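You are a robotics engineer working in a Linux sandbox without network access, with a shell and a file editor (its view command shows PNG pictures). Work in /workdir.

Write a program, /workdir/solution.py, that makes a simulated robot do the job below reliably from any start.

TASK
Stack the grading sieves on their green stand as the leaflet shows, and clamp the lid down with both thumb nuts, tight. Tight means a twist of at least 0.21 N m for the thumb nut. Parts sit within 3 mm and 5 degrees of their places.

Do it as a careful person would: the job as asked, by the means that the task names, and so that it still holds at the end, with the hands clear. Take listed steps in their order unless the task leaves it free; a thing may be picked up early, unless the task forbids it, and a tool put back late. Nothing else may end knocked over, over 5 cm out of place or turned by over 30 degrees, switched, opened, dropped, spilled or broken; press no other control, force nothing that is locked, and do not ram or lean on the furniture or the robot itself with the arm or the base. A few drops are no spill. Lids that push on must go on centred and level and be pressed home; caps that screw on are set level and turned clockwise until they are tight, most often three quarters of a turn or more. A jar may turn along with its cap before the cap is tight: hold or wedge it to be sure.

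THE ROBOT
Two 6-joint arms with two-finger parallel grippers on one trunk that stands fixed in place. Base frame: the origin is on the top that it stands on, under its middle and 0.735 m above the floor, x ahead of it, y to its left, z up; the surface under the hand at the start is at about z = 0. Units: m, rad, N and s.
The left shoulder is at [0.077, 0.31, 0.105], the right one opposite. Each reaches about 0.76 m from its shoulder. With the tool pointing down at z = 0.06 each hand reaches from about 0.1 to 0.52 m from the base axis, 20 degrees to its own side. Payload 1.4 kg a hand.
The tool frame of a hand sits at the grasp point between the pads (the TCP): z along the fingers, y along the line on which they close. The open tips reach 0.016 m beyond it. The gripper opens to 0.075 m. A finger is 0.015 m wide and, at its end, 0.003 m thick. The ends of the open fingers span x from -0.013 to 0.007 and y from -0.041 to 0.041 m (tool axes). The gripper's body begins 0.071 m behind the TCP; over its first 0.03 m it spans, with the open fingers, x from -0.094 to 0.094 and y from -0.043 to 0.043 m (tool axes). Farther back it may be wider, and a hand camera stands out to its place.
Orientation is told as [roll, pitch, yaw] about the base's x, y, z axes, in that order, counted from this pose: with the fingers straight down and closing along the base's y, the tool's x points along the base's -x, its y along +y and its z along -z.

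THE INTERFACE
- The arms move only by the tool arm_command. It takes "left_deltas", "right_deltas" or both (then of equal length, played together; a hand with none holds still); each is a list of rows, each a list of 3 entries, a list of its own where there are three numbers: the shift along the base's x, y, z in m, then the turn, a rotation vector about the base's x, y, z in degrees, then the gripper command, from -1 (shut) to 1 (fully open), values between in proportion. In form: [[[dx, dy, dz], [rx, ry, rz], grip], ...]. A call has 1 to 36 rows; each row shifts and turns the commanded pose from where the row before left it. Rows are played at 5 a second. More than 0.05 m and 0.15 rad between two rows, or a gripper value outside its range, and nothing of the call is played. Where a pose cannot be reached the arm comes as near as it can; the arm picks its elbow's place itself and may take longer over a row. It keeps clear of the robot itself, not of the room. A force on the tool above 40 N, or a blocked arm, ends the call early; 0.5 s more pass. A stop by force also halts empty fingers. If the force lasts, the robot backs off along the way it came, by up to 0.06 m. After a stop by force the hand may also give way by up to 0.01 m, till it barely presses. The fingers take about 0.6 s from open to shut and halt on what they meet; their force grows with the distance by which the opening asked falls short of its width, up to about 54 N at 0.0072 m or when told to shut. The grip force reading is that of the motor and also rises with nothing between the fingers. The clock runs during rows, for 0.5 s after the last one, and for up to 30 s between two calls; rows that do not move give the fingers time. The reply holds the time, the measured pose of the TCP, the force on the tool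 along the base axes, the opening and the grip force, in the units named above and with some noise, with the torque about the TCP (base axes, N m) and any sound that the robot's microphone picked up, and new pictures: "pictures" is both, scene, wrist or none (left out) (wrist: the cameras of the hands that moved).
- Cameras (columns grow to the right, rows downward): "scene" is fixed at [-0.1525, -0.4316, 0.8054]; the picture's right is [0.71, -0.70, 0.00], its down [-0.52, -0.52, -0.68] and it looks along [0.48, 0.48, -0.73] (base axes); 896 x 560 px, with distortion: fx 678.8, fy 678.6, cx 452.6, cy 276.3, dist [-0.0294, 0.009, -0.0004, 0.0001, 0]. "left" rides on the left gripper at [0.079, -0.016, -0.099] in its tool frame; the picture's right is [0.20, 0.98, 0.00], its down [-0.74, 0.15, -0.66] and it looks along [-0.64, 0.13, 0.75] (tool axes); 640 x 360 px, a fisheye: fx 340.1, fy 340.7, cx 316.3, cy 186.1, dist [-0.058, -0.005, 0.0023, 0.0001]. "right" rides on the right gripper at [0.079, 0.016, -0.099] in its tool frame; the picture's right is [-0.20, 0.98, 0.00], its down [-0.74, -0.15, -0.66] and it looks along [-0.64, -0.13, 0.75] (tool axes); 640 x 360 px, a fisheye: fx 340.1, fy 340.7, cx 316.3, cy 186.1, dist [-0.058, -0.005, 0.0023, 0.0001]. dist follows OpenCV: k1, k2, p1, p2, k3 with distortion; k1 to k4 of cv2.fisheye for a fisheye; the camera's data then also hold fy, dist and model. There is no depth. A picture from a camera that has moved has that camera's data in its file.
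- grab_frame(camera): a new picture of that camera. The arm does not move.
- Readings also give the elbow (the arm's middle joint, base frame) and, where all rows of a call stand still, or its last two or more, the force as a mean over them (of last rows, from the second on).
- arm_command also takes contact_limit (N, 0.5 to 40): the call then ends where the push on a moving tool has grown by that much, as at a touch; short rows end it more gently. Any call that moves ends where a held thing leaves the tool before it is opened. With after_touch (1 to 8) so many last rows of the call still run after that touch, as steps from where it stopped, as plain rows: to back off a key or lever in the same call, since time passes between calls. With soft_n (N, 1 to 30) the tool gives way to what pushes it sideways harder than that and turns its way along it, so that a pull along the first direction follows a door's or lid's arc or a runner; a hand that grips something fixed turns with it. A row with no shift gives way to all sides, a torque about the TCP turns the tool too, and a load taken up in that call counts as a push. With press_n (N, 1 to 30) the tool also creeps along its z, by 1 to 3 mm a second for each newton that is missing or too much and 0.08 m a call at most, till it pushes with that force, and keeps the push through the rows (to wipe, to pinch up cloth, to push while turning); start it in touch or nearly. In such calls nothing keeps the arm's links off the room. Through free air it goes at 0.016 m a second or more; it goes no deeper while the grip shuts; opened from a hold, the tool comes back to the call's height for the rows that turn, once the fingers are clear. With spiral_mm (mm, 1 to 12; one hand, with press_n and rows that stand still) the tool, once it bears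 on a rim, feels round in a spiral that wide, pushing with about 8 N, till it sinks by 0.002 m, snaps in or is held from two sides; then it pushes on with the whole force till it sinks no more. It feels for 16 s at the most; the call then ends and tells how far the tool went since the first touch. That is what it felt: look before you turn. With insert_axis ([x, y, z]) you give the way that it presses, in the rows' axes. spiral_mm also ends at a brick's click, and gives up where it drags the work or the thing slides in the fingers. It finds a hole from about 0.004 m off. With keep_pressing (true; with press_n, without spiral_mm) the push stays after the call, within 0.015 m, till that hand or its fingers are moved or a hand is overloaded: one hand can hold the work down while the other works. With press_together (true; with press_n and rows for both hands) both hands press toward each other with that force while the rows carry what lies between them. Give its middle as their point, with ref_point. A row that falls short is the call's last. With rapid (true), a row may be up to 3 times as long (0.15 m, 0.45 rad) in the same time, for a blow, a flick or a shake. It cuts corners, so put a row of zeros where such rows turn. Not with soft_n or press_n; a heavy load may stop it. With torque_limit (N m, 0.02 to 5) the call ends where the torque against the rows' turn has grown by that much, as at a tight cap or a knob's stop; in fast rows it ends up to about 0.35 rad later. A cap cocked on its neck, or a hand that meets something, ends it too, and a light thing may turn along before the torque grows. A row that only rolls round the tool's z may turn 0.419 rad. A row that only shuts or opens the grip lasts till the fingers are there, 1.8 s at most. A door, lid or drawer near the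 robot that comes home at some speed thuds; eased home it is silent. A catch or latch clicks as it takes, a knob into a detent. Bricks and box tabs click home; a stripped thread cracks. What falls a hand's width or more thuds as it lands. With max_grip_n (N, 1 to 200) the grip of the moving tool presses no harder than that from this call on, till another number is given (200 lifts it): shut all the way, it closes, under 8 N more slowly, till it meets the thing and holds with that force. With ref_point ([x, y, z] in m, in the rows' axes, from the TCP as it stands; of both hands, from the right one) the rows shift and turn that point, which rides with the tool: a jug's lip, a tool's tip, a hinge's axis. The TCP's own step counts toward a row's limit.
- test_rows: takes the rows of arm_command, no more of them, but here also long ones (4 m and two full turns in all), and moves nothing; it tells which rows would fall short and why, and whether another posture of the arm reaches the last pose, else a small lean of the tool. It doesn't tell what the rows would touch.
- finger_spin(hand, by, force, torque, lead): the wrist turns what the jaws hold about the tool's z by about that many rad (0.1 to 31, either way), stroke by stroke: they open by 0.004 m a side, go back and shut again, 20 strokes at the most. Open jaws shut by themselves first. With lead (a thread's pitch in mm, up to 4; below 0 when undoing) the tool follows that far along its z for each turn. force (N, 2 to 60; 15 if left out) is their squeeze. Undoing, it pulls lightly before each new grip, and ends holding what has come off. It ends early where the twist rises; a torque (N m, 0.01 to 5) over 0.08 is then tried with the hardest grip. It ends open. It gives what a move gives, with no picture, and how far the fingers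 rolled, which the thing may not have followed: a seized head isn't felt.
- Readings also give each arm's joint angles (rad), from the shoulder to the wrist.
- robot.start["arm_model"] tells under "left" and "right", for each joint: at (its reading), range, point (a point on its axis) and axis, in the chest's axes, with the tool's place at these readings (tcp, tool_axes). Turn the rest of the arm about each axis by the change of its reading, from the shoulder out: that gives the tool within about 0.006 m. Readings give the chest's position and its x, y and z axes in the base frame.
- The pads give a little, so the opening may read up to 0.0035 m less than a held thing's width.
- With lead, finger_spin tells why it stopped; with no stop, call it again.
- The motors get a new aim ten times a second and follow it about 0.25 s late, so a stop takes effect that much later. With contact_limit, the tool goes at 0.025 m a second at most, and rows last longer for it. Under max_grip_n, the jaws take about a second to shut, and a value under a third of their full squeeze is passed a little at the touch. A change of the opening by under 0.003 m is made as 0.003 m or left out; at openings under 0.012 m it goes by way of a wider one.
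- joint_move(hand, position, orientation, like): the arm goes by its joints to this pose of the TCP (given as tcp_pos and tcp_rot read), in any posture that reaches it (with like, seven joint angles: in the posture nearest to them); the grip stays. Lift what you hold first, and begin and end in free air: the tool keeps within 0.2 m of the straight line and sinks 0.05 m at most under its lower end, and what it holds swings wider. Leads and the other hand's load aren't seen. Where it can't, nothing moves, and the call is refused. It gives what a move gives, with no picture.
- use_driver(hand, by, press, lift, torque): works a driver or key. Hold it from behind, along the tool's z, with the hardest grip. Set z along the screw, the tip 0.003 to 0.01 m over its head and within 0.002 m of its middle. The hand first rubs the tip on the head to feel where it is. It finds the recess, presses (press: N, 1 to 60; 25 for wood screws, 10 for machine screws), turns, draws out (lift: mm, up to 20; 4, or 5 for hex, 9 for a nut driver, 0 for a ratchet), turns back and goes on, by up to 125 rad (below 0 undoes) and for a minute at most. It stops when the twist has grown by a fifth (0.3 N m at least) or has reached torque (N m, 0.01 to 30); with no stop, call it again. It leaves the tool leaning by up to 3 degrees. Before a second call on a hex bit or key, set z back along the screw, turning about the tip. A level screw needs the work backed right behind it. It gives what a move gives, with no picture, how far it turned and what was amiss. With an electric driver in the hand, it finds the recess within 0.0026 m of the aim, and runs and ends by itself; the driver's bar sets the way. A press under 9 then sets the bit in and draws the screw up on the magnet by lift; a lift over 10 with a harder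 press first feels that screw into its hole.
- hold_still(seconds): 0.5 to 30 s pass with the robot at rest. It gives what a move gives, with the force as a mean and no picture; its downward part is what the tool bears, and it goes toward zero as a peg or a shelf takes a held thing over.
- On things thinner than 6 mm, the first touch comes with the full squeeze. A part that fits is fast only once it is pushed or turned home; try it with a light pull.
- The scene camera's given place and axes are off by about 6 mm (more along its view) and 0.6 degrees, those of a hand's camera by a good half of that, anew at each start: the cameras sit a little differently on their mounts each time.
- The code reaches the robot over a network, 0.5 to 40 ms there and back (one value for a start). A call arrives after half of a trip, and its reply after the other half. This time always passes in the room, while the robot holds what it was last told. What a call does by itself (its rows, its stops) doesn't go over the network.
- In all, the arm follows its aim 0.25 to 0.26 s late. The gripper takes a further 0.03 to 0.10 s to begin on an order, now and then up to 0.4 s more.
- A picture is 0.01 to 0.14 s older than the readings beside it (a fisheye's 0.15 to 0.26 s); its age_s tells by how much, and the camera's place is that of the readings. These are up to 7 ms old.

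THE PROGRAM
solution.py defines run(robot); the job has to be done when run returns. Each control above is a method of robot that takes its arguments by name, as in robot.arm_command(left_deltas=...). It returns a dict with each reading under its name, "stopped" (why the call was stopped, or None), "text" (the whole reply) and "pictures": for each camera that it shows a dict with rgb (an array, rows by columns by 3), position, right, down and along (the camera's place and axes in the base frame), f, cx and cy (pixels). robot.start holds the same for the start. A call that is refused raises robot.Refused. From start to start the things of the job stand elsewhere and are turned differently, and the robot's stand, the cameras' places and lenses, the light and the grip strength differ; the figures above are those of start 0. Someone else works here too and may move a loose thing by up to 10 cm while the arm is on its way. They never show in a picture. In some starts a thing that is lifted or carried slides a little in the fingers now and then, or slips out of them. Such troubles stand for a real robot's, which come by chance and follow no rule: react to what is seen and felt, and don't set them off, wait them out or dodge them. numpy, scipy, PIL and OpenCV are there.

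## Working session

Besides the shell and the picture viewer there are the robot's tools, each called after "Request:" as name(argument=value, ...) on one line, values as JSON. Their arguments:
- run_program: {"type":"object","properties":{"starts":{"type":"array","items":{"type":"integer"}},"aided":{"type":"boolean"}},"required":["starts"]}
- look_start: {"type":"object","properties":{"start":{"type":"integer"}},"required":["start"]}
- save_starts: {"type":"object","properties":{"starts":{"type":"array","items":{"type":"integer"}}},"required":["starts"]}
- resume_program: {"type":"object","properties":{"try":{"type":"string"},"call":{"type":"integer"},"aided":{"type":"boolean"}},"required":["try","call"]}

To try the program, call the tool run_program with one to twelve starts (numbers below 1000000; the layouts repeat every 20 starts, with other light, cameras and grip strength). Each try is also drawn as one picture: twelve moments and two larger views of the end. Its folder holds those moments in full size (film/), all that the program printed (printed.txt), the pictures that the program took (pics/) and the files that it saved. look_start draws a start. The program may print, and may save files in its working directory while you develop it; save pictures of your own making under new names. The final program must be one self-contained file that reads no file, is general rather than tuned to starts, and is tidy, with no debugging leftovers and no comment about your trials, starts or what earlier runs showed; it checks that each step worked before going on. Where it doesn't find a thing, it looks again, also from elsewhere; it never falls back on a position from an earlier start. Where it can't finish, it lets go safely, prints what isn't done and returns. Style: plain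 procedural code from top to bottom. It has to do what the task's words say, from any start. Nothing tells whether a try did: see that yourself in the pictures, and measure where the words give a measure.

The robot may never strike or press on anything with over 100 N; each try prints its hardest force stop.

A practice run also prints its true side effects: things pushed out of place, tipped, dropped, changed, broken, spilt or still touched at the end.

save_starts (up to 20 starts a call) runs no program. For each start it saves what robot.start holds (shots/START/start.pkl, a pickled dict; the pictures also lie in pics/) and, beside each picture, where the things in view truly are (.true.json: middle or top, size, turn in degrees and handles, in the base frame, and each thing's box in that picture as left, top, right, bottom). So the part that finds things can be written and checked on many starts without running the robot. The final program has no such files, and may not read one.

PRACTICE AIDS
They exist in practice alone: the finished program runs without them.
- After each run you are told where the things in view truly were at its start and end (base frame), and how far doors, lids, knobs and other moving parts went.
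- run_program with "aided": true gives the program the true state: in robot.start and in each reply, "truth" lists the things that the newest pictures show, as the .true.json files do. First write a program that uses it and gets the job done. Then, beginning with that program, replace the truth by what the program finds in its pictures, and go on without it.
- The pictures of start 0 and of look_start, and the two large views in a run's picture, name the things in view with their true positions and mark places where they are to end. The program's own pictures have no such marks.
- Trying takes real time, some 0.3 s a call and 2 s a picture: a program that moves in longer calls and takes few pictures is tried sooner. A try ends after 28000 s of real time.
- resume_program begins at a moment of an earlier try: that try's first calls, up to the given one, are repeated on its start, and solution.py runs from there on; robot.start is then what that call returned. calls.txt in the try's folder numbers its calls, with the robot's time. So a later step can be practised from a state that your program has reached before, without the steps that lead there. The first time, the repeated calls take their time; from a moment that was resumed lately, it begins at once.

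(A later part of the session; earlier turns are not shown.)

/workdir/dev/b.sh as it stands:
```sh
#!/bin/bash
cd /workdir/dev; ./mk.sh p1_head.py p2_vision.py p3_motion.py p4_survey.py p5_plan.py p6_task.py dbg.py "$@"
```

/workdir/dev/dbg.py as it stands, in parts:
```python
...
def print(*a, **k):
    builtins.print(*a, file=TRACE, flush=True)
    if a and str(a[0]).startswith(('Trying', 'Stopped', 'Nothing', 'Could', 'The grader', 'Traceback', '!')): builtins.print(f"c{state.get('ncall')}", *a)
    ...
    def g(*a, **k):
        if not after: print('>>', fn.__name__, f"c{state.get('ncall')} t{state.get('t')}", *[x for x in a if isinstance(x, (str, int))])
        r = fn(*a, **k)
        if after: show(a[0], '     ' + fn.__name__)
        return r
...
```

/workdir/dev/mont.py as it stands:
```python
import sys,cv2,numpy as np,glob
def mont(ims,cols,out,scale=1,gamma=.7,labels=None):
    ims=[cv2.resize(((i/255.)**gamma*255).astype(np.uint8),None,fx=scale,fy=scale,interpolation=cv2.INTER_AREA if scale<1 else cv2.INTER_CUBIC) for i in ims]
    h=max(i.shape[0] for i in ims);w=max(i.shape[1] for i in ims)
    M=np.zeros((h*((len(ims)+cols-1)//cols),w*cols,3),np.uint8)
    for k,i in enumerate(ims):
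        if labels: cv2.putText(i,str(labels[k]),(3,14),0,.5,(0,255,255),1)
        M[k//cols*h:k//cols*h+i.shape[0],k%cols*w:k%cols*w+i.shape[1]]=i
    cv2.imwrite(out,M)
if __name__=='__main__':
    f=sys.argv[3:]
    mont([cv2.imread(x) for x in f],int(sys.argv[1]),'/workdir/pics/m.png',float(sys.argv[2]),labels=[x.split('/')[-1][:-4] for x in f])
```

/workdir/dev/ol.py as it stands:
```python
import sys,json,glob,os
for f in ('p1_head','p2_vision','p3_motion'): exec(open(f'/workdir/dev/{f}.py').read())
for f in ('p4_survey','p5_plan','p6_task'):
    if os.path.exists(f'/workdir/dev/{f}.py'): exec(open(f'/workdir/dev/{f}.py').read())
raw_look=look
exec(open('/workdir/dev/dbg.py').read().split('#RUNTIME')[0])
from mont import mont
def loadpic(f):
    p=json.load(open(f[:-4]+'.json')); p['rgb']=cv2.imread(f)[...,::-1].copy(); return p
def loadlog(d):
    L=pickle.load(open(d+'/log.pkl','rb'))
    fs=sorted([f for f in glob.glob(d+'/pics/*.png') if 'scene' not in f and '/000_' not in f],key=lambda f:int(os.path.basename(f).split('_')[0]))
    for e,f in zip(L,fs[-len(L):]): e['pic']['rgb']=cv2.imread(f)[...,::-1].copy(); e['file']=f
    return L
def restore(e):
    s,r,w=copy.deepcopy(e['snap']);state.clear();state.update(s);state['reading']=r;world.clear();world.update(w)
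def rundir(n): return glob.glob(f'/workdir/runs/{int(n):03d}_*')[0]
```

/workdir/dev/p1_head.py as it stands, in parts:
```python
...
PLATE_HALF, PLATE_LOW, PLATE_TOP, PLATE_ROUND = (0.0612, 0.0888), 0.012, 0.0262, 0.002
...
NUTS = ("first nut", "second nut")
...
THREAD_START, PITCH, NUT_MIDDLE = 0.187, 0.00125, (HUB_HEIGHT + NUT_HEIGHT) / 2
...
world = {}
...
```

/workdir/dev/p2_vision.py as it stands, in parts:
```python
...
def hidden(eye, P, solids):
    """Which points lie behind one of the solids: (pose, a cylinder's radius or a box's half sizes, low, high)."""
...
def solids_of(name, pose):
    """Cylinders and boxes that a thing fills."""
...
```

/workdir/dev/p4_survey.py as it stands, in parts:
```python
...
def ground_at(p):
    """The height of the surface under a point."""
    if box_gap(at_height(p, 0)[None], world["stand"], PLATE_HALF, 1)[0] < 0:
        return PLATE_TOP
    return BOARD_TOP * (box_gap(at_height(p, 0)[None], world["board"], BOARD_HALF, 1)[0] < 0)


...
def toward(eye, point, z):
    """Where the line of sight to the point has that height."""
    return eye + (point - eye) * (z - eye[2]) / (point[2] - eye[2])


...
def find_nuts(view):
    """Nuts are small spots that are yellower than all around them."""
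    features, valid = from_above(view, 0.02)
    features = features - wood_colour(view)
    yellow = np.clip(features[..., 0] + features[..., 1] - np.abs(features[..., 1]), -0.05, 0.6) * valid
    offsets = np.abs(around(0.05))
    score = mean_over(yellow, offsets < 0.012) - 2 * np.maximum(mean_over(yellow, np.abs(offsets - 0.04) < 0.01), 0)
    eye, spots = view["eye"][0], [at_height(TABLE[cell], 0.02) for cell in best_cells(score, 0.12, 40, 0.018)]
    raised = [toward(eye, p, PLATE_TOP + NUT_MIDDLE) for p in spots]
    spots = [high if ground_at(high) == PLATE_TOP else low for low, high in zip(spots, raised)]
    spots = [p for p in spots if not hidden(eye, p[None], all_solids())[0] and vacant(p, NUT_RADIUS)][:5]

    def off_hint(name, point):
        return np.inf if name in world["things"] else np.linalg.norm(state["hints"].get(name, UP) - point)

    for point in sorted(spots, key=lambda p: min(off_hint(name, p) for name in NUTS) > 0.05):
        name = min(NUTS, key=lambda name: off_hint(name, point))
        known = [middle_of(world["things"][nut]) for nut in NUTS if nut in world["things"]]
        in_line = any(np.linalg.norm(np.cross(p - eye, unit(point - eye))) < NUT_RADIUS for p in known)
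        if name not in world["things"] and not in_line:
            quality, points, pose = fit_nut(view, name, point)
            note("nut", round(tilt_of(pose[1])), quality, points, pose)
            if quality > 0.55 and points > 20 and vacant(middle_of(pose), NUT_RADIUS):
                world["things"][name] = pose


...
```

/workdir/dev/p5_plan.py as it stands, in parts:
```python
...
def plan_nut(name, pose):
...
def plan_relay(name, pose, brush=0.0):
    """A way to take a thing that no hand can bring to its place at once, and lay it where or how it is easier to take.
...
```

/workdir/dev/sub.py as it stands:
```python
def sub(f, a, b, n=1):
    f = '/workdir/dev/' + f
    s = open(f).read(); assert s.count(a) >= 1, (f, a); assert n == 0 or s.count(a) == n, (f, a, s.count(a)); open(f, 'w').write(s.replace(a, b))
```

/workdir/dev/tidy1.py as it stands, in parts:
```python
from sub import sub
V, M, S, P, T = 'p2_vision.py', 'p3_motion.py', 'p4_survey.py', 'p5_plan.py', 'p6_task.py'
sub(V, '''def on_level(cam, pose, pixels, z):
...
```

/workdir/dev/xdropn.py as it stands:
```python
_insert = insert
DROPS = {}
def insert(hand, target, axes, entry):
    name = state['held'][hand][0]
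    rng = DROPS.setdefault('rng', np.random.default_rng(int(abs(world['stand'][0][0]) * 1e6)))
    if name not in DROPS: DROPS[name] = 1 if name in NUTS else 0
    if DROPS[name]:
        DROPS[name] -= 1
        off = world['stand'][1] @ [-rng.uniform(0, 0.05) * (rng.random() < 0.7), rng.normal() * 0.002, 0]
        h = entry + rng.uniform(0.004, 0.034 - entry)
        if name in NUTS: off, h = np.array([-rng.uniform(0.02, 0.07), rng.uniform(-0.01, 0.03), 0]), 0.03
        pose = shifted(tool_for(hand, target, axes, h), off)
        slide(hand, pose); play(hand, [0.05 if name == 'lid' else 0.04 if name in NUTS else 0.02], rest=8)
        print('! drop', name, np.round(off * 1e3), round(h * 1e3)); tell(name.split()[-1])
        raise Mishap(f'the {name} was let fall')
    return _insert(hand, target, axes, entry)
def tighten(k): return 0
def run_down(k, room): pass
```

```bash
cd /workdir/dev; python3 - <<'E'
from sub import sub
sub('p4_survey.py', '''    raised = [toward(eye, p, PLATE_TOP + NUT_MIDDLE) for p in spots]
    spots = [high if ground_at(high) == PLATE_TOP else low for low, high in zip(spots, raised)]
''', '''    spots = [toward(eye, p, PLATE_TOP + NUT_MIDDLE) if hidden(eye, p[None], solids_of("stand", world["stand"]))[0] else p
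             for p in spots]
''')
E
cat > t_plate3.py <<'E'
exec(open('ol.py').read())
for s,idx,tp in (('579',(50,51,52,53,54,55,56,57,58),(342,60.5)),('574',(102,103,104,105,106,107,108,109,110,112),(346.5,181))):
    L=loadlog(glob.glob('/workdir/runs/053_start'+s)[0])
    for i in idx:
        e=L[i]; restore(e)
        view=raw_look(e['hand'],None,e['pic'])
        for n in NUTS:
            if n not in world['rods'].values() and n in world['things'] and world['things'][n][0][2]>0.02: del world['things'][n]
        got=[]
        note=lambda *a: got.append(a)
        find_nuts(view)
        print(s,i,[('%.2f'%g[2],g[3],np.round(g[4][0]*1e3),g[1]) for g in got],flush=True)
        if i in (50,110):
            name=[n for n in NUTS if n in world['things'] and 0.02<world['things'][n][0][2]<0.05][0]
            p=plan_nut(name,world['things'][name]); print('    plan',round(p['rating'],2),p.get('hand'))
            p=plan_relay(name,world['things'][name]); print('    relay',round(p['rating'],2),p.get('hand'))
E
python3 t_plate3.py; cd ../runs; grep -n -B3 -A3 "Trying" 053_start574/trace.txt | sed -n 1,75p | cut -c1-250
```

```text
579 50 [('0.73', 89, array([343.,  61.,  27.]), 1)]
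    plan -0.01 right
    relay 1.55 left
579 51 [('0.73', 71, array([343.,  61.,  26.]), 2)]
579 52 [('0.80', 63, array([343.,  61.,  27.]), 1)]
579 53 [('0.77', 70, array([342.,  60.,  27.]), 4)]
579 54 [('0.72', 89, array([343.,  61.,  26.]), 1)]
579 55 [('0.76', 73, array([343.,  60.,  27.]), 3)]
579 56 [('0.87', 61, array([343.,  60.,  27.]), 2)]
579 57 [('0.85', 69, array([342.,  61.,  26.]), 4)]
579 58 [('0.74', 88, array([342.,  60.,  27.]), 2)]
574 102 [('0.72', 74, array([348., 179.,  26.]), 4)]
574 103 [('0.75', 68, array([348., 180.,  26.]), 5)]
574 104 [('0.69', 65, array([348., 180.,  27.]), 6)]
574 105 [('0.72', 82, array([347., 181.,  27.]), 1)]
574 106 []
574 107 []
574 108 []
574 109 [('0.76', 42, array([346., 181.,  26.]), 3)]
574 110 [('0.69', 88, array([346., 181.,  28.]), 2)]
    plan 0.54 left
    relay 1.64 left
574 112 [('0.65', 88, array([347., 180.,  28.]), 4)]
73->> pick c73 t120.4 fine
74-   look15 c76 l ok d [ 1.2 -1.3 -0.8] [-0.5  0.2 -0.3] sd [0.6 0.5 0.4] board:65/0.72 plate:72/0.79 seat:20/0.45 rods:68/0.97 tips:24/0.83 pan:111/0.75 fine:116/0.17 | fine [364.7 423.5   8.8] tilt 0.8
75-   sieve fine 0.72 151 [407.4 403.2   9. ]<yaw 0 tilt 0>
76:Trying again: the fine is not where it was.
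77->> recover c76 t129.9
78->> stack c77 t132.4 fine
79->> find c77 t132.4 fine
--
155-! drop first nut [-63.  16.   0.] 30
156-   TRUE thumb nut [0.366, 0.333, 0.018] yaw 51.0 tilt 0 [0.009, 0.027]
157-   TRUE thumb nut [0.291, 0.04, 0.018] yaw 41.0 tilt 180 [0.009, 0.027]
158:Trying again: the first nut was let fall.
159->> recover c254 t396.5
160->> start_nut c256 t398.2 first nut
161->> find c256 t398.2 first nut
--
175->> put_down c282 t448.3 right
176-   STOP arm_command stopped in row 9 (right hand): the held thing left the tool; the commanded pose is now the measured one
177-   SOUND 283 heard: thud
178:Trying again: the right arm did not get there (stopped in row 9 (right hand): the held thing left the tool; the commanded pose is now the measured one).
179->> recover c283 t451.7
180->> start_nut c284 t452.7 first nut
181->> find c284 t452.7 first nut
--
221-   look70 c361 l ok d [0.4 0.7 0.3] [-0.1  0.  -0. ] sd [0.3 0.2 0.1] board:63/0.95 plate:88/0.52 seat:20/0.95 rods:56/0.77 tips:16/0.88 pan:36/0.89 fine:60/0.75 medium:53/0.98 coarse:41/0.85 lid:53/0.74 first nut:90/0.97 | first nut [317.9 225.8
222-   look71 c365 l ok d [0.1 0.2 0.1] [-0.  -0.1  0. ] sd [0.3 0.3 0.1] board:50/0.96 plate:76/0.46 seat:20/0.90 rods:43/0.67 tips:1/0.00 pan:36/0.94 fine:55/0.89 medium:40/0.97 coarse:21/0.81 first nut:93/0.94 | first nut [318.  225.6   8.7] tilt 
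223-   look72 c370 l ok d [-0.1 -0.3 -0.2] [ 0.   0.  -0.1] sd [0.3 0.2 0.1] board:64/0.95 plate:88/0.50 seat:20/0.90 rods:64/0.86 tips:14/0.79 pan:36/0.89 fine:60/0.72 medium:57/0.98 coarse:39/0.87 lid:48/0.65 first nut:63/0.97 | first nut [316.2 22
224:Trying again: the left arm has no free way to [0.392 0.023 0.238].
225->> recover c370 t608.2
226->> put_down c370 t608.2 left
227-   look73 c372 l ok d [ 0.3 -1.5 -0.1] [-0.   0.1 -0.1] sd [0.3 0.4 0.5] board:75/0.95 plate:31/0.94 seat:2/0.50 rods:16/0.62 first nut:64/0.95 | first nut [262.4 271.1  66.6] tilt 1.5
--
253->> pick c419 t684.1 first nut
254-   look80 c422 l ok d [0.9 1.3 1.3] [-0.  -0.   0.1] sd [0.2 0.2 0.2] board:49/0.94 plate:82/0.70 seat:20/0.65 rods:36/0.97 pan:36/0.53 fine:59/0.37 medium:54/0.76 coarse:20/0.85 first nut:63/0.98 | first nut [293.9 226.8   8.2] tilt 4.3
255-   look81 c425 l ok d [-0.4 -0.3  0.3] [-0.  -0.1 -0.1] sd [0.2 0.2 0.2] board:30/0.97 plate:81/0.75 seat:20/0.75 rods:24/0.96 pan:36/0.58 fine:54/0.52 medium:18/0.94 first nut:66/0.76 | first nut [293.2 228.    8.6] tilt 4.7
256:Trying again: the hand met something on its way to the first nut.
257->> recover c436 t715.1
258->> start_nut c437 t716.0 first nut
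259->> find c437 t716.0 first nut
--
309-! drop second nut [-50.  19.   0.] 30
310-   TRUE thumb nut [0.344, 0.184, 0.036] yaw 38.0 tilt 0 [0.027, 0.045]
311-   TRUE thumb nut [0.391, 0.026, 0.196] yaw 52.0 tilt 0 [0.187, 0.205]
312:Trying again: the second nut was let fall.
313->> recover c536 t873.4
314->> start_nut c536 t873.4 second nut
315->> find c536 t873.4 second nut
--
333->> study_nut c555 t925.1 second nut
334->> look_at c555 t925.1
335-   look110 c558 l ok d [ 0.5  1.5 -0.3] [-0.  -0.1  0.1] sd [0.4 0.2 0.2] board:81/0.94 plate:80/0.59 seat:20/0.85 rods:46/0.96 pan:36/0.94 fine:48/0.79 medium:26/0.96 coarse:11/0.82 lid:2/1.00
336:Trying again: the second nut is not where it was.
337->> recover c558 t935.6
338->> start_nut c558 t935.6 second nut
339->> find c558 t935.6 second nut
--
343->> study_nut c561 t939.8 second nut
344->> look_at c561 t939.8
345-   look112 c563 l ok d [-0.5 -0.3  0.3] [ 0.  -0.   0.1] sd [0.4 0.2 0.2] board:102/0.96 plate:86/0.66 seat:20/0.70 rods:32/1.00 pan:36/1.00 fine:35/0.89 medium:33/0.97 coarse:2/0.50
346:Trying again: the second nut is not where it was.
347->> recover c563 t945.0
348->> start_nut c563 t945.0 second nut
349->> find c563 t945.0 second nut
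--
353->> study_nut c565 t949.4 second nut
354->> look_at c565 t949.4
355-   look114 c567 l ok d [-0.   0.9  0.3] [-0.1  0.   0. ] sd [0.3 0.3 0.2] board:93/0.99 plate:80/0.70 seat:17/0.65 rods:33/0.88 pan:24/1.00 fine:41/0.90 medium:41/0.83 coarse:1/1.00
356:Trying again: the second nut is not where it was.
357->> recover c567 t955.6
358->> start_nut c567 t955.6 second nut
359->> find c567 t955.6 second nut
--
365->> study_nut c571 t962.0 second nut
366->> look_at c571 t962.0
367-   look117 c573 l ok d [ 0.2 -0.6  0.1] [-0.  -0.1  0.1] sd [0.3 0.2 0.2] board:103/0.95 plate:87/0.64 seat:20/0.75 rods:32/1.00 pan:36/1.00 fine:36/0.86 medium:32/1.00 coarse:1/1.00
```

```bash
cd /workdir/runs; grep -n -B12 -A1 "left the tool; the commanded pose is now the measured one$" 053_start578/trace.txt 053_start574/trace.txt 053_start579/trace.txt | cut -d- -f2- | sed 's/board:.*\(first nut:\|second nut:\|lid:[0-9/.]* |\)/\1/' | cut -c1-220
```

```text
110-   look39 c187 l ok d [ 0.2  0.1 -0. ] [-0.   0.  -0.1] sd [0.2 0.1 0.3] board:72/0.97 plate:10/0.90 rods:19/0.89 tips:24/1.00 fine:6/0.00 medium:85/0.86 coarse:115/0.95 | coarse [328.4  59.2 148.9] tilt 0.2
111-   offset [0. 0.] 0.00
112-     lower c202 p [284.3  38.2 163.6] lag [-3.3 -0.9  0.1] [ 0.6  0.9 -0.1] F [0.6, -1.0, 2.4] T [0.19, 0.09, 0.03] open 0.0031 57.1
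113-        h/miss/sag 19.2/1.4/5.3 15.0/0.3/6.4 11.7/0.4/6.6 10.3/0.6/6.2 9.8/1.0/6.4 9.8/1.2/6.4 9.8/1.0/6.4 11.1/0.9/5.0 10.0/0.9/4.7 9.2/0.4/5.4 5.3/0.3/6.3 3.6/1.2/5.0 1.4/0.8/4.2 -0.2/0.4/2.8 -0.2/0.4/-0.1
114-   look40 c203 l ok d [0.2 0.5 0.7] [-0.  -0.1  0.2] sd [0.2 0.1 0.2] board:74/0.97 plate:21/0.86 rods:25/0.92 tips:24/1.00 pan:3/0.67 fine:17/0.53 medium:94/0.72 coarse:115/0.92 | coarse [328.6  60.2 129.5] tilt 0.5
115-   look41 c206 l ok d [-0.2  0.2 -0.1] [ 0.1 -0.   0.1] sd [0.2 0.1 0.4] board:64/0.97 plate:4/0.75 rods:18/0.89 tips:39/0.97 fine:3/0.33 medium:43/0.51 coarse:134/0.89 | coarse [328.6  60.5 128.3] tilt 0.2
116->> stack c206 t316.2 lid
117->> find c206 t316.2 lid
118-   plan lid {rating: 1.04, hand: right, grip: [-0.9  1.5 34.4]<yaw -60 tilt 150>, axes: <yaw 31 tilt 150>}
119->> pick c206 t316.2 lid
120-   look42 c209 r ok d [ 1.9 -1.9  2.1] [ 0.5  0.1 -0.2] sd [0.3 0.3 0.3] lid:167/0.97 | lid [ 381.6 -144.     8.5] tilt 0.3
121-   look43 c212 r ok d [-0.1 -0.1 -0.4] [-0.1 -0.   0. ] sd [0.3 0.3 0.2] lid:201/0.95 | lid [ 381.7 -143.9    8.6] tilt 1.0
053_start578/trace.txt:122:   STOP arm_command stopped in row 6 (right hand): the held thing left the tool; the commanded pose is now the measured one
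123-Trying again: the right arm did not get there (stopped in row 6 (right hand): the held thing left the tool; the commanded pose is now the measured one).
124->> recover c216 t338.3
125->> stack c218 t340.1 lid
126->> find c218 t340.1 lid
127-   lid lid 0.76 158 [ 369.  -151.9    9. ]<yaw 97 tilt 0>
128-   plan lid {rating: 0.98, hand: right, grip: [-0.3  1.6 34.2]<yaw -80 tilt 142>, axes: <yaw 11 tilt 142>}
129->> pick c218 t340.1 lid
130-   look44 c220 r ok d [-0.9 -0.4 -0.1] [0.2 0.1 0.1] sd [0.3 0.3 0.2] lid:175/0.80 | lid [ 370.4 -150.9    8.8] tilt 1.0
131-   look45 c223 r ok d [-0.6  0.1 -0.1] [ 0.  -0.1  0.2] sd [0.3 0.3 0.1] lid:197/0.89 | lid [ 369.6 -151.4    9. ] tilt 0.6
132-   look46 c229 r ok d [-0.1  0.1 -0.4] [-0.1  0.  -0. ] sd [0.3 0.3 0.1] lid:189/0.90 | lid [ 362.4 -155.    57.6] tilt 1.6
053_start578/trace.txt:133:   STOP arm_command stopped in row 4 (right hand): the held thing left the tool; the commanded pose is now the measured one
134-Trying again: the right arm did not get there (stopped in row 4 (right hand): the held thing left the tool; the commanded pose is now the measured one).
-
200-   look70 c349 l ok d [-0.   0.5 -0.1] [ 0.1  0.  -0.1] sd [1.1 1.3 0.5] first nut:65/0.95 | first nut [253.1 247.2  75.8] tilt 65.4
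201-     lower c357 p [256.5 245.8  26.3] lag [ 2.6 -3.4  3.1] [-0.1 -0.8  0. ] F [0.4, 0.6, 2.2] T [0.04, 0.1, 0.04] open 0.0285 56.6
202-        h/miss/sag 10.1/1.3/1.9 6.4/0.6/2.6 4.9/0.3/2.6 2.2/1.0/2.3 -0.7/1.0/2.2 -1.2/1.3/-0.3 -1.5/1.9/-3.1
203->> find c359 t573.9 first nut
204->> study_nut c359 t573.9 first nut
205->> look_at c359 t573.9
206-   look71 c361 l ok d [-0.1  0.1 -0.4] [-0.1 -0.1  0.1] sd [0.2 0.2 0.1] board:61/0.95 plate:60/0.37 seat:20/0.90 rods:19/0.89 tips:5/0.80 pan:32/0.88 fine:41/0.90 medium:32/1.00 coarse:28/0.79 lid:25/0.92
207-   nut 3 0.91 89 [254.8 255.2   8.6]<yaw -0 tilt 3>
208-   plan first nut {rating: 0.38, hand: left, grip: [-0.7 -0.9 18.3]<yaw 50 tilt 146>, axes: <yaw -14 tilt 146>, rod: -1, last: -99.04}
209->> pick c361 t580.4 first nut
210-   look72 c364 l ok d [-0.8 -0.9  0.4] [-0.  -0.  -0.1] sd [0.5 0.5 0.3] first nut:90/0.98 | first nut [254.4 254.8   8.9] tilt 2.8
211-   look73 c368 l ok d [-0.2  0.7 -0.1] [-0.1 -0.  -0. ] sd [0.4 0.3 0.3] first nut:94/0.96 | first nut [254.  255.2   9.4] tilt 2.6
053_start578/trace.txt:212:   STOP arm_command stopped in row 5 (left hand): the held thing left the tool; the commanded pose is now the measured one
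213-Trying again: the left arm did not get there (stopped in row 5 (left hand): the held thing left the tool; the commanded pose is now the measured one).
-
258-   look88 c432 l ok d [-1.4  0.3 -1.7] [ 0.3 -0.2  0.1] sd [0.4 0.5 0.4] board:118/0.98 plate:85/0.98 seat:13/0.77 rods:40/0.85 pan:22/0.77 fine:35/0.91 medium:33/0.85 coarse:29/0.97 lid:3/1.00
259->> look_at c432 t697.3
260-   look89 c437 r ok d [-0.2  0.4 -1.2] [-0.  -0.1  0.3] sd [0.1 0.2 0.2] board:79/0.96 plate:26/0.88 seat:3/1.00 rods:40/0.78 tips:18/0.44 pan:11/0.55 fine:31/0.84 medium:31/0.84 coarse:27/0.78 lid:50/0.84
261-   nut 96 0.86 24 [ 87.9 150.7  14.9]<yaw -72 tilt 96>
262->> study_nut c437 t713.8 second nut
263->> look_at c437 t713.8
264-   look90 c441 l ok d [ 1.1 -1.1 -1.1] [ 0.  -0.1  0.1] sd [0.3 1.  0.4] board:40/1.00 plate:48/0.67 seat:11/0.91 pan:19/0.89 fine:24/0.96 medium:17/0.94
265-   nut 0 0.83 85 [ 88.2 143.4   0.3]<yaw 0 tilt 0>
266-   plan second nut {rating: 0.48, hand: left, grip: [ 0.4  0.1 18.7]<yaw -170 tilt 154>, axes: <yaw 8 tilt 154>, rod: 1, last: -82.44}
267->> pick c441 t733.6 second nut
268-   look91 c444 l ok d [ 0.2 -0.1 -1.3] [-0.  -0.  -0.1] sd [0.6 1.8 0.9] second nut:80/0.93 | second nut [ 87.9 144.4   0.6] tilt 0.4
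269-   look92 c447 l ok d [ 0.3  0.3 -0.2] [0.1 0.  0. ] sd [0.5 1.4 0.7] second nut:90/0.84 | second nut [ 87.9 144.    0.6] tilt 0.9
053_start578/trace.txt:270:   STOP arm_command stopped in row 4 (left hand): the held thing left the tool; the commanded pose is now the measured one
271-Trying again: the left arm did not get there (stopped in row 4 (left hand): the held thing left the tool; the commanded pose is now the measured one).
-
164-   nut 179 0.65 88 [292.8  37.8  26.9]<yaw -180 tilt 179>
165->> study_nut c259 t403.2 first nut
166->> look_at c259 t403.2
167-   look54 c262 r ok d [ 0.8 -0.9 -0.7] [-0.3  0.2 -0.2] sd [0.3 0.3 0.2] board:99/0.94 plate:81/1.00 seat:15/0.67 rods:18/0.33 pan:24/1.00 fine:40/1.00 medium:39/1.00
168-   nut 177 0.77 86 [293.4  37.8  27.2]<yaw 180 tilt 177>
169-   plan first nut {rating: -1.14, hand: right, grip: [-0.6  1.  18.3]<yaw -60 tilt 146>, axes: <yaw 59 tilt 146>, rod: -1, last: 9.13}
170-   relay first nut {rating: 0.87, hand: right, grip: [-4.7  0.   3.8]<yaw 0 tilt 40>, pose: [258.9 222.2  26. ]<yaw 69 tilt 99>}
171->> pick c262 t416.8 first nut
172-   look55 c265 r ok d [-1.  -0.8 -1.4] [ 0.6 -0.  -0. ] sd [0.2 0.2 0.3] first nut:71/0.93 | first nut [292.9  38.4  25.9] tilt 178.9
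173-   look56 c269 r ok d [-0.4  0.9  0.1] [-0.  -0.1  0.1] sd [0.1 0.2 0.2] first nut:74/0.97 | first nut [292.8  38.8  26.1] tilt 179.1
174-   look57 c282 r ok d [-0.2 -0.  -0.4] [-0.1 -0.   0. ] sd [0.1 0.2 0.2] first nut:51/0.94 | first nut [291.4  36.9  78.3] tilt 178.0
175->> put_down c282 t448.3 right
053_start574/trace.txt:176:   STOP arm_command stopped in row 9 (right hand): the held thing left the tool; the commanded pose is now the measured one
177-   SOUND 283 heard: thud
-
107-   look39 c181 l ok d [0.9 0.7 0.2] [-0.  -0.   0.1] sd [0.2 0.1 0.2] lid:188/0.93 | lid [400.2 105.2 164.4] tilt 1.1
108-   look40 c185 l ok d [-0.2  0.2 -1.1] [-0.2 -0.   0.2] sd [0.3 0.2 0.3] lid:190/0.90 | lid [399.4 105.  161.1] tilt 1.0
109->> start_nut c185 t284.4 first nut
110->> find c185 t284.4 first nut
111->> study_nut c185 t284.4 first nut
112->> look_at c185 t284.4
113-   look41 c187 l ok d [ 1.2 -1.3  1.3] [ 0.   0.1 -0.4] sd [0.2 0.6 0.2] board:95/1.00 plate:71/0.83 seat:14/0.57 rods:13/1.00 pan:23/1.00 fine:29/0.79 medium:15/0.73 coarse:14/0.64 lid:11/0.55
114-   nut 1 0.79 89 [465.9 247.2   9.1]<yaw -0 tilt 1>
115-   plan first nut {rating: 0.47, hand: left, grip: [-1.1  0.  18.3]<yaw -0 tilt 146>, axes: <yaw -3 tilt 146>, rod: -1, last: -88.01}
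116->> pick c187 t290.8 first nut
117-   look42 c189 l ok d [ 0.2 -0.4  0.1] [ 0.1  0.1 -0.1] sd [0.4 0.3 0.2] first nut:87/0.99 | first nut [465.9 247.6   8.7] tilt 0.9
118-   look43 c193 l ok d [-0.3 -0.4 -0.5] [-0.   0.1 -0.1] sd [0.3 0.3 0.1] first nut:93/0.96 | first nut [466.4 247.7   8.6] tilt 0.6
053_start579/trace.txt:119:   STOP arm_command stopped in row 6 (left hand): the held thing left the tool; the commanded pose is now the measured one
120-Trying again: the left arm did not get there (stopped in row 6 (left hand): the held thing left the tool; the commanded pose is now the measured one).
```

```bash
cd /workdir/dev; ./b.sh xdropn.py
```

```text
(no output)
```

Request:
run_program(starts=[574,579,582,583,584,585], aided=true)

```text
start 574: the program ran to its end; ended at 817 s after 593 calls; force stops 0; side effects: sieve nut1 was dropped, not set down; sieve nut0 was dropped, not set down; picture: runs/054_start574/film.png
truly, at the start (base frame, m): catch pan middle [0.281, -0.074, 0.03], turned -90.0 degrees; fine sieve middle [0.366, 0.436, 0.03], turned -30.0 degrees; medium sieve middle [0.266, -0.246, 0.03], turned -107.0 degrees; coarse sieve middle [0.281, 0.266, 0.03], turned -90.0 degrees; clamp lid middle [0.441, -0.109, 0.03], turned -78.0 degrees; thumb nut middle [0.366, 0.333, 0.018], turned 51.0 degrees; thumb nut middle [0.497, 0.266, 0.018], turned 80.0 degrees; sieve stand middle [0.391, 0.096, 0.101], turned -90.0 degrees; sieve work board middle [0.351, 0.096, 0.005], turned -90.0 degrees; sieve leaflet middle [0.616, -0.024, 0.133], turned -90.0 degrees
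truly, at the end (base frame, m): catch pan middle [0.392, 0.098, 0.048], turned -72.0 degrees; fine sieve middle [0.393, 0.098, 0.082], turned -102.0 degrees; medium sieve middle [0.392, 0.098, 0.116], turned -23.0 degrees; coarse sieve middle [0.392, 0.098, 0.15], turned -111.0 degrees; clamp lid middle [0.392, 0.098, 0.183], turned -90.0 degrees; thumb nut middle [0.391, 0.167, 0.196], turned 13.0 degrees; thumb nut middle [0.391, 0.027, 0.196], turned -63.0 degrees
c140 Trying again: the coarse is not where it was.
c234 ! drop first nut [-29.   1.   0.] 30
c234 Trying again: the first nut was let fall.
c240 Trying again: no hand can take the first nut as it lies.
c242 Trying again: no hand can take the first nut as it lies.
c244 Trying again: no hand can take the first nut as it lies.
c246 Trying again: no hand can take the first nut as it lies.
c248 Trying again: no hand can take the first nut as it lies.
c273 Trying again: the hand met something on its way to the first nut.
c277 Trying again: no hand can take the first nut as it lies.
c298 Trying again: the hand met something on its way to the first nut.
c324 Trying again: the hand met something on its way to the first nut.
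c329 Trying again: no hand can take the first nut as it lies.
c331 Trying again: no hand can take the first nut as it lies.
c428 ! drop second nut [-57.  19.   0.] 30
c428 Trying again: the second nut was let fall.
c476 The grader is stacked and both nuts are tight.
c476 ! calls 476 looks 99 real 751 s

start 579: the program ran to its end; ended at 675 s after 529 calls; force stops 0; side effects: sieve nut0 was dropped, not set down; sieve nut1 was dropped, not set down; picture: runs/054_start579/film.png
truly, at the start (base frame, m): catch pan middle [0.281, -0.074, 0.03], turned -90.0 degrees; fine sieve middle [0.295, 0.422, 0.03], turned -92.0 degrees; medium sieve middle [0.272, -0.252, 0.03], turned 20.0 degrees; coarse sieve middle [0.326, 0.287, 0.03], turned -128.0 degrees; clamp lid middle [0.441, -0.109, 0.03], turned -78.0 degrees; thumb nut middle [0.476, 0.38, 0.018], turned 126.0 degrees; thumb nut middle [0.458, 0.238, 0.018], turned -76.0 degrees; sieve leaflet middle [0.623, -0.015, 0.133], turned -92.0 degrees; sieve work board middle [0.351, 0.096, 0.005], turned -90.0 degrees; sieve stand middle [0.391, 0.096, 0.101], turned -90.0 degrees
truly, at the end (base frame, m): catch pan middle [0.391, 0.096, 0.048], turned -63.0 degrees; fine sieve middle [0.392, 0.096, 0.082], turned -163.0 degrees; medium sieve middle [0.391, 0.096, 0.116], turned 122.0 degrees; coarse sieve middle [0.391, 0.096, 0.15], turned -120.0 degrees; clamp lid middle [0.39, 0.096, 0.183], turned -90.0 degrees; thumb nut middle [0.391, 0.166, 0.196], turned -100.0 degrees; thumb nut middle [0.391, 0.026, 0.196], turned 129.0 degrees
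c220 ! drop first nut [-65.  -7.   0.] 30
c220 Trying again: the first nut was let fall.
c351 ! drop second nut [-50.  14.   0.] 30
c351 Trying again: the second nut was let fall.
c438 The grader is stacked and both nuts are tight.
c438 ! calls 438 looks 86 real 572 s

start 582: the program ran to its end; ended at 946 s after 652 calls; force stops 0; side effects: sieve nut0 was dropped, not set down; sieve nut1 was dropped, not set down; picture: runs/054_start582/film.png
truly, at the start (base frame, m): catch pan middle [0.231, -0.124, 0.03], turned -90.0 degrees; fine sieve middle [0.348, 0.376, 0.03], turned -95.0 degrees; medium sieve middle [0.24, -0.263, 0.03], turned 142.0 degrees; coarse sieve middle [0.231, 0.216, 0.03], turned -90.0 degrees; clamp lid middle [0.391, -0.159, 0.03], turned -78.0 degrees; thumb nut middle [0.23, 0.132, 0.018], turned -145.0 degrees; thumb nut middle [0.491, 0.232, 0.009], turned -175.0 degrees; sieve leaflet middle [0.571, -0.107, 0.133], turned -89.0 degrees; sieve stand middle [0.341, 0.046, 0.101], turned -90.0 degrees; sieve work board middle [0.301, 0.046, 0.005], turned -90.0 degrees
truly, at the end (base frame, m): catch pan middle [0.342, 0.046, 0.048], turned -27.0 degrees; fine sieve middle [0.342, 0.047, 0.082], turned -157.0 degrees; medium sieve middle [0.342, 0.046, 0.116], turned -115.0 degrees; coarse sieve middle [0.341, 0.046, 0.15], turned -175.0 degrees; clamp lid middle [0.341, 0.045, 0.183], turned -89.0 degrees; thumb nut middle [0.341, -0.024, 0.196], turned -46.0 degrees; thumb nut middle [0.341, 0.116, 0.196], turned 9.0 degrees
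c218 ! drop first nut [-66.   5.   0.] 30
c218 Trying again: the first nut was let fall.
c225 Trying again: no hand can take the first nut as it lies.
c229 Trying again: no hand can take the first nut as it lies.
c235 Trying again: no hand can take the first nut as it lies.
c239 Trying again: no hand can take the first nut as it lies.
c243 Trying again: no hand can take the first nut as it lies.
c351 Trying again: the hand met something on its way to the second nut.
c372 ! drop second nut [-67.  27.   0.] 30
c372 Trying again: the second nut was let fall.
c383 Trying again: the left arm did not get there (stopped in row 6 (left hand): the held thing left the tool; the commanded pose is now the measured one).
c402 Trying again: the hand met something on its way to the second nut.
c408 Trying again: no hand can take the second nut as it lies.
c522 The grader is stacked and both nuts are tight.
c522 ! calls 522 looks 115 real 869 s

start 583: the program ran to its end; ended at 647 s after 523 calls; force stops 0; side effects: sieve nut1 was dropped, not set down; sieve nut0 was dropped, not set down; picture: runs/054_start583/film.png
truly, at the start (base frame, m): catch pan middle [0.231, 0.026, 0.03], turned -90.0 degrees; fine sieve middle [0.381, 0.522, 0.03], turned 115.0 degrees; medium sieve middle [0.241, -0.105, 0.03], turned 95.0 degrees; coarse sieve middle [0.231, 0.366, 0.03], turned -90.0 degrees; clamp lid middle [0.36, -0.058, 0.03], turned 89.0 degrees; thumb nut middle [0.239, 0.485, 0.018], turned -177.0 degrees; thumb nut middle [0.425, 0.365, 0.018], turned 148.0 degrees; sieve work board middle [0.301, 0.196, 0.005], turned -90.0 degrees; sieve stand middle [0.341, 0.196, 0.101], turned -90.0 degrees
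truly, at the end (base frame, m): catch pan middle [0.342, 0.196, 0.048], turned -62.0 degrees; fine sieve middle [0.343, 0.196, 0.082], turned -28.0 degrees; medium sieve middle [0.342, 0.197, 0.116], turned 153.0 degrees; coarse sieve middle [0.342, 0.196, 0.15], turned -95.0 degrees; clamp lid middle [0.341, 0.196, 0.183], turned 90.0 degrees; thumb nut middle [0.341, 0.126, 0.196], turned -159.0 degrees; thumb nut middle [0.341, 0.266, 0.196], turned -31.0 degrees; sieve work board middle [0.301, 0.196, 0.005], turned -90.0 degrees; sieve stand middle [0.341, 0.196, 0.101], turned -90.0 degrees
c222 ! drop first nut [-54.  15.   0.] 30
c222 Trying again: the first nut was let fall.
c335 ! drop second nut [-47.  -4.   0.] 30
c335 Trying again: the second nut was let fall.
c428 The grader is stacked and both nuts are tight.
c428 ! calls 428 looks 91 real 597 s

start 584: the program ran to its end; ended at 1247 s after 737 calls; force stops 0; side effects: sieve nut1 was dropped, not set down; sieve nut0 was dropped, not set down; picture: runs/054_start584/film.png
truly, at the start (base frame, m): catch pan middle [0.231, 0.026, 0.03], turned -90.0 degrees; fine sieve middle [0.324, 0.563, 0.03], turned 55.0 degrees; medium sieve middle [0.257, -0.203, 0.03], turned 117.0 degrees; coarse sieve middle [0.231, 0.366, 0.03], turned -90.0 degrees; clamp lid middle [0.391, -0.009, 0.03], turned -78.0 degrees; thumb nut middle [0.439, 0.486, 0.018], turned 94.0 degrees; thumb nut middle [0.384, 0.324, 0.018], turned -34.0 degrees; sieve work board middle [0.301, 0.196, 0.005], turned -90.0 degrees; sieve stand middle [0.341, 0.196, 0.101], turned -90.0 degrees; sieve leaflet middle [0.57, 0.048, 0.133], turned -90.0 degrees
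truly, at the end (base frame, m): catch pan middle [0.342, 0.196, 0.048], turned -104.0 degrees; fine sieve middle [0.342, 0.197, 0.082], turned -40.0 degrees; medium sieve middle [0.343, 0.197, 0.116], turned 157.0 degrees; coarse sieve middle [0.342, 0.197, 0.15], turned -107.0 degrees; clamp lid middle [0.341, 0.196, 0.183], turned -90.0 degrees; thumb nut middle [0.341, 0.126, 0.196], turned -127.0 degrees; sieve work board middle [0.301, 0.196, 0.005], turned -90.0 degrees; sieve stand middle [0.341, 0.196, 0.101], turned -90.0 degrees
c202 ! drop first nut [-51.  -1.   0.] 30
c202 Trying again: the first nut was let fall.
c315 ! drop second nut [-22.   3.   0.] 30
c315 Trying again: the second nut was let fall.
c356 Trying again: the second nut is nowhere to be seen.
c399 Trying again: the second nut is nowhere to be seen.
c442 Trying again: the second nut is nowhere to be seen.
c486 Trying again: the second nut is nowhere to be seen.
c525 Trying again: the second nut is nowhere to be seen.
c569 Stopped because the second nut is nowhere to be seen. Not done: clamp the lid with both nuts.
c569 ! calls 569 looks 158 real 933 s

start 585: the program ran to its end; ended at 637 s after 465 calls; force stops 0; side effects: sieve nut0 was dropped, not set down; sieve nut1 was dropped, not set down; picture: runs/054_start585/film.png
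truly, at the start (base frame, m): catch pan middle [0.231, -0.024, 0.03], turned -90.0 degrees; fine sieve middle [0.387, 0.463, 0.03], turned -170.0 degrees; medium sieve middle [0.21, -0.208, 0.03], turned 111.0 degrees; coarse sieve middle [0.231, 0.316, 0.03], turned -90.0 degrees; clamp lid middle [0.391, -0.059, 0.03], turned -78.0 degrees; thumb nut middle [0.342, 0.347, 0.018], turned -168.0 degrees; thumb nut middle [0.435, 0.198, 0.018], turned 103.0 degrees; sieve stand middle [0.341, 0.146, 0.101], turned -90.0 degrees; sieve work board middle [0.301, 0.146, 0.005], turned -90.0 degrees; sieve leaflet middle [0.574, 0.03, 0.133], turned -91.0 degrees
truly, at the end (base frame, m): catch pan middle [0.341, 0.145, 0.048], turned -64.0 degrees; fine sieve middle [0.342, 0.145, 0.082], turned 124.0 degrees; medium sieve middle [0.342, 0.146, 0.116], turned 93.0 degrees; coarse sieve middle [0.341, 0.146, 0.15], turned -86.0 degrees; clamp lid middle [0.341, 0.146, 0.183], turned -90.0 degrees; thumb nut middle [0.341, 0.076, 0.196], turned -121.0 degrees; thumb nut middle [0.341, 0.216, 0.196], turned 62.0 degrees; sieve work board middle [0.301, 0.146, 0.005], turned -90.0 degrees; sieve stand middle [0.341, 0.146, 0.101], turned -90.0 degrees
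c209 ! drop first nut [-51.  26.   0.] 30
c209 Trying again: the first nut was let fall.
c316 ! drop second nut [-54.  -1.   0.] 30
c316 Trying again: the second nut was let fall.
c382 The grader is stacked and both nuts are tight.
c382 ! calls 382 looks 78 real 570 s
```

```bash
cd /workdir/runs; grep -n -A6 "drop second" 054_start584/trace.txt | cut -c1-200;  grep -n -A12 "drop first" 054_start582/trace.txt | cut -c1-200; grep -n -A12 "drop first" 054_start574/trace.txt | cut -c1-200; ls 054_start584/film
```

```text
180:! drop second nut [-22.   3.   0.] 30
181-   TRUE thumb nut [0.341, 0.126, 0.196] yaw -127.0 tilt 0 [0.187, 0.205]
182-   TRUE thumb nut [0.036, 0.352, 0.009] yaw 98.0 tilt 180 [0.0, 0.018]
183-Trying again: the second nut was let fall.
184->> recover c315 t523.0
185->> start_nut c315 t523.0 second nut
186->> find c315 t523.0 second nut
134:! drop first nut [-66.   5.   0.] 30
135-   TRUE thumb nut [0.235, -0.02, 0.018] yaw -26.0 tilt 180 [0.009, 0.027]
136-Trying again: the first nut was let fall.
137->> recover c218 t365.5
138->> start_nut c219 t366.4 first nut
139->> find c219 t366.4 first nut
140->> look_at c219 t366.4
141-   look49 c222 r ok d [-1.   1.1 -0.1] [ 0.1 -0.  -0.3] sd [0.4 0.3 0.3] board:108/0.98 plate:82/0.89 seat:20/0.75 rods:40/0.85 tips:22/0.59 pan:36/0.86 fine:60/0.85 medium:60/0.88 coarse:59/0.95 
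142-   nut 172 0.71 82 [248.5 -18.6  26.4]<yaw 180 tilt 172>
143->> study_nut c222 t378.9 first nut
144->> look_at c222 t378.9
145-   look50 c225 r ok d [ 1.5  0.2 -0.5] [ 0.1 -0.1 -0.1] sd [0.3 0.3 0.3] board:92/0.99 plate:52/0.71 seat:20/0.80 rods:14/0.93 pan:36/0.92 fine:60/0.92 medium:25/1.00
146-   nut 175 0.77 91 [248.8 -18.4  26. ]<yaw 180 tilt 175>
154:! drop first nut [-29.   1.   0.] 30
155-   TRUE thumb nut [0.366, 0.333, 0.018] yaw 51.0 tilt 0 [0.009, 0.027]
156-   TRUE thumb nut [0.36, 0.026, 0.036] yaw 136.0 tilt 0 [0.027, 0.045]
157-Trying again: the first nut was let fall.
158->> recover c234 t368.6
159->> start_nut c235 t369.6 first nut
160->> find c235 t369.6 first nut
161->> look_at c235 t369.6
162-   look51 c238 r ok d [0.8 0.2 1.8] [-0.  -0.1 -0.4] sd [0.4 0.2 0.2] board:103/0.98 plate:76/0.97 seat:20/0.60 rods:40/0.90 tips:22/0.91 pan:36/0.92 fine:53/0.83 medium:51/0.96 coarse:47/0.98 lid
163-   nut 2 0.77 72 [361.1  22.3  26.2]<yaw 0 tilt 2>
164->> study_nut c238 t382.6 first nut
165->> look_at c238 t382.6
166-   look52 c240 r ok d [-0.   1.2 -0.2] [-0.1  0.3  0.2] sd [0.3 0.2 0.1] board:95/0.99 plate:82/0.91 seat:16/0.69 rods:36/0.94 pan:26/0.92 fine:41/0.98 medium:42/1.00 coarse:21/0.81
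00_0s.png
01_56s.png
02_106s.png
03_175s.png
04_277s.png
05_388s.png
06_555s.png
07_675s.png
08_798s.png
09_935s.png
10_1113s.png
11_1247s.png
```

View /workdir/runs/054_start584/film.png

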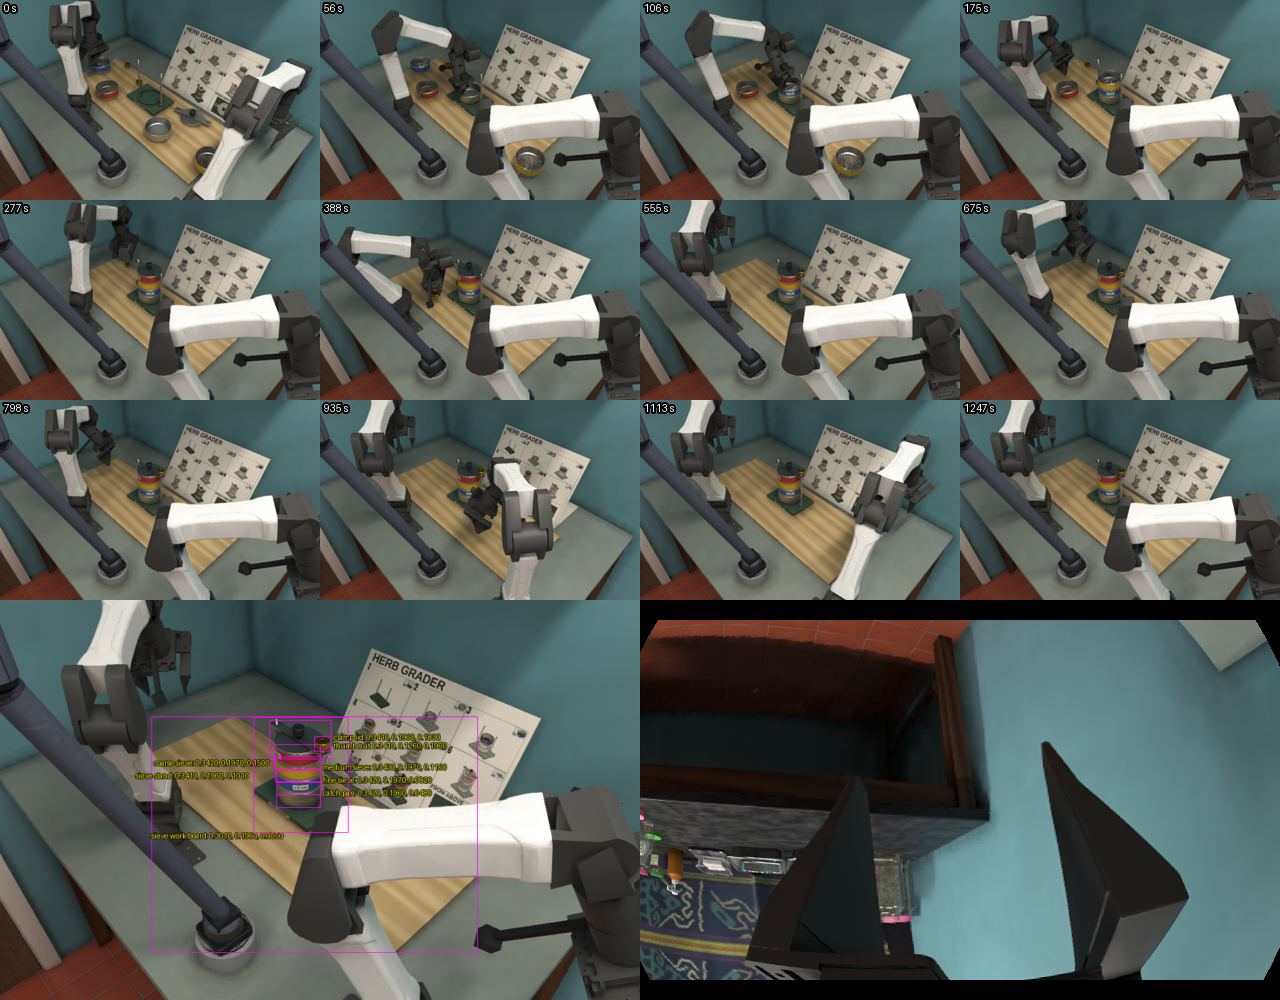

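```bash
cd /workdir/dev; python3 final.py; cp /workdir/solution.py keep/final_v6.py; for f in p1_head p2_vision p3_motion p4_survey p5_plan p6_task; do cp $f.py keep/${f}_v6.py; done; cd ..; python3 -c "import ast;ast.parse(open('solution.py').read())"; grep -n "note(\|truth\|open(\|pickle\|imwrite" solution.py; awk 'length>130{print FILENAME":"NR": "length}' solution.py; grep -n "#" solution.py | grep -v "^[0-9]*:# ---" | cut -c1-170
```

```text
unused top: ['run'] twice: []
1917 lines, longest 129 over 130: 0
21:# Sizes of the parts; heights are above the table.
32:WALLS = 0.38, 0.6  # from the board's middle to the wall behind it and to the one on its left
36:FIRM_TWIST, FULL_TWIST = 0.34, 0.6  # N m; well above the 0.21 asked for, since the joints' friction blurs the reading
270:# An edge is an array with a row for each point: place (3), tangent (3), outward direction (3), the change of the
271:# features on going outward (3; zeros for any change), and the radius by which the edge is rounded (1).
441:        steady = np.abs(J).max(1) < 3e4  # points jump where a face turns out of sight
496:# A thing's pose has its origin in the middle of its foot; world["things"] holds those that are not in a hand.
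951:# A view is a picture whose camera pose is known: {"cam", "eye", "mask"}.
1230:# A plan is a dict: its rating, the hand, the grip (the tool's pose in the thing's frame) and the tool's axes at the goal.
1470:        state["mishaps"] += 3  # a whole search in vain is not worth repeating as often as a grip
1832:                break  # the pads have slipped off a firm nut and take a new grip
```

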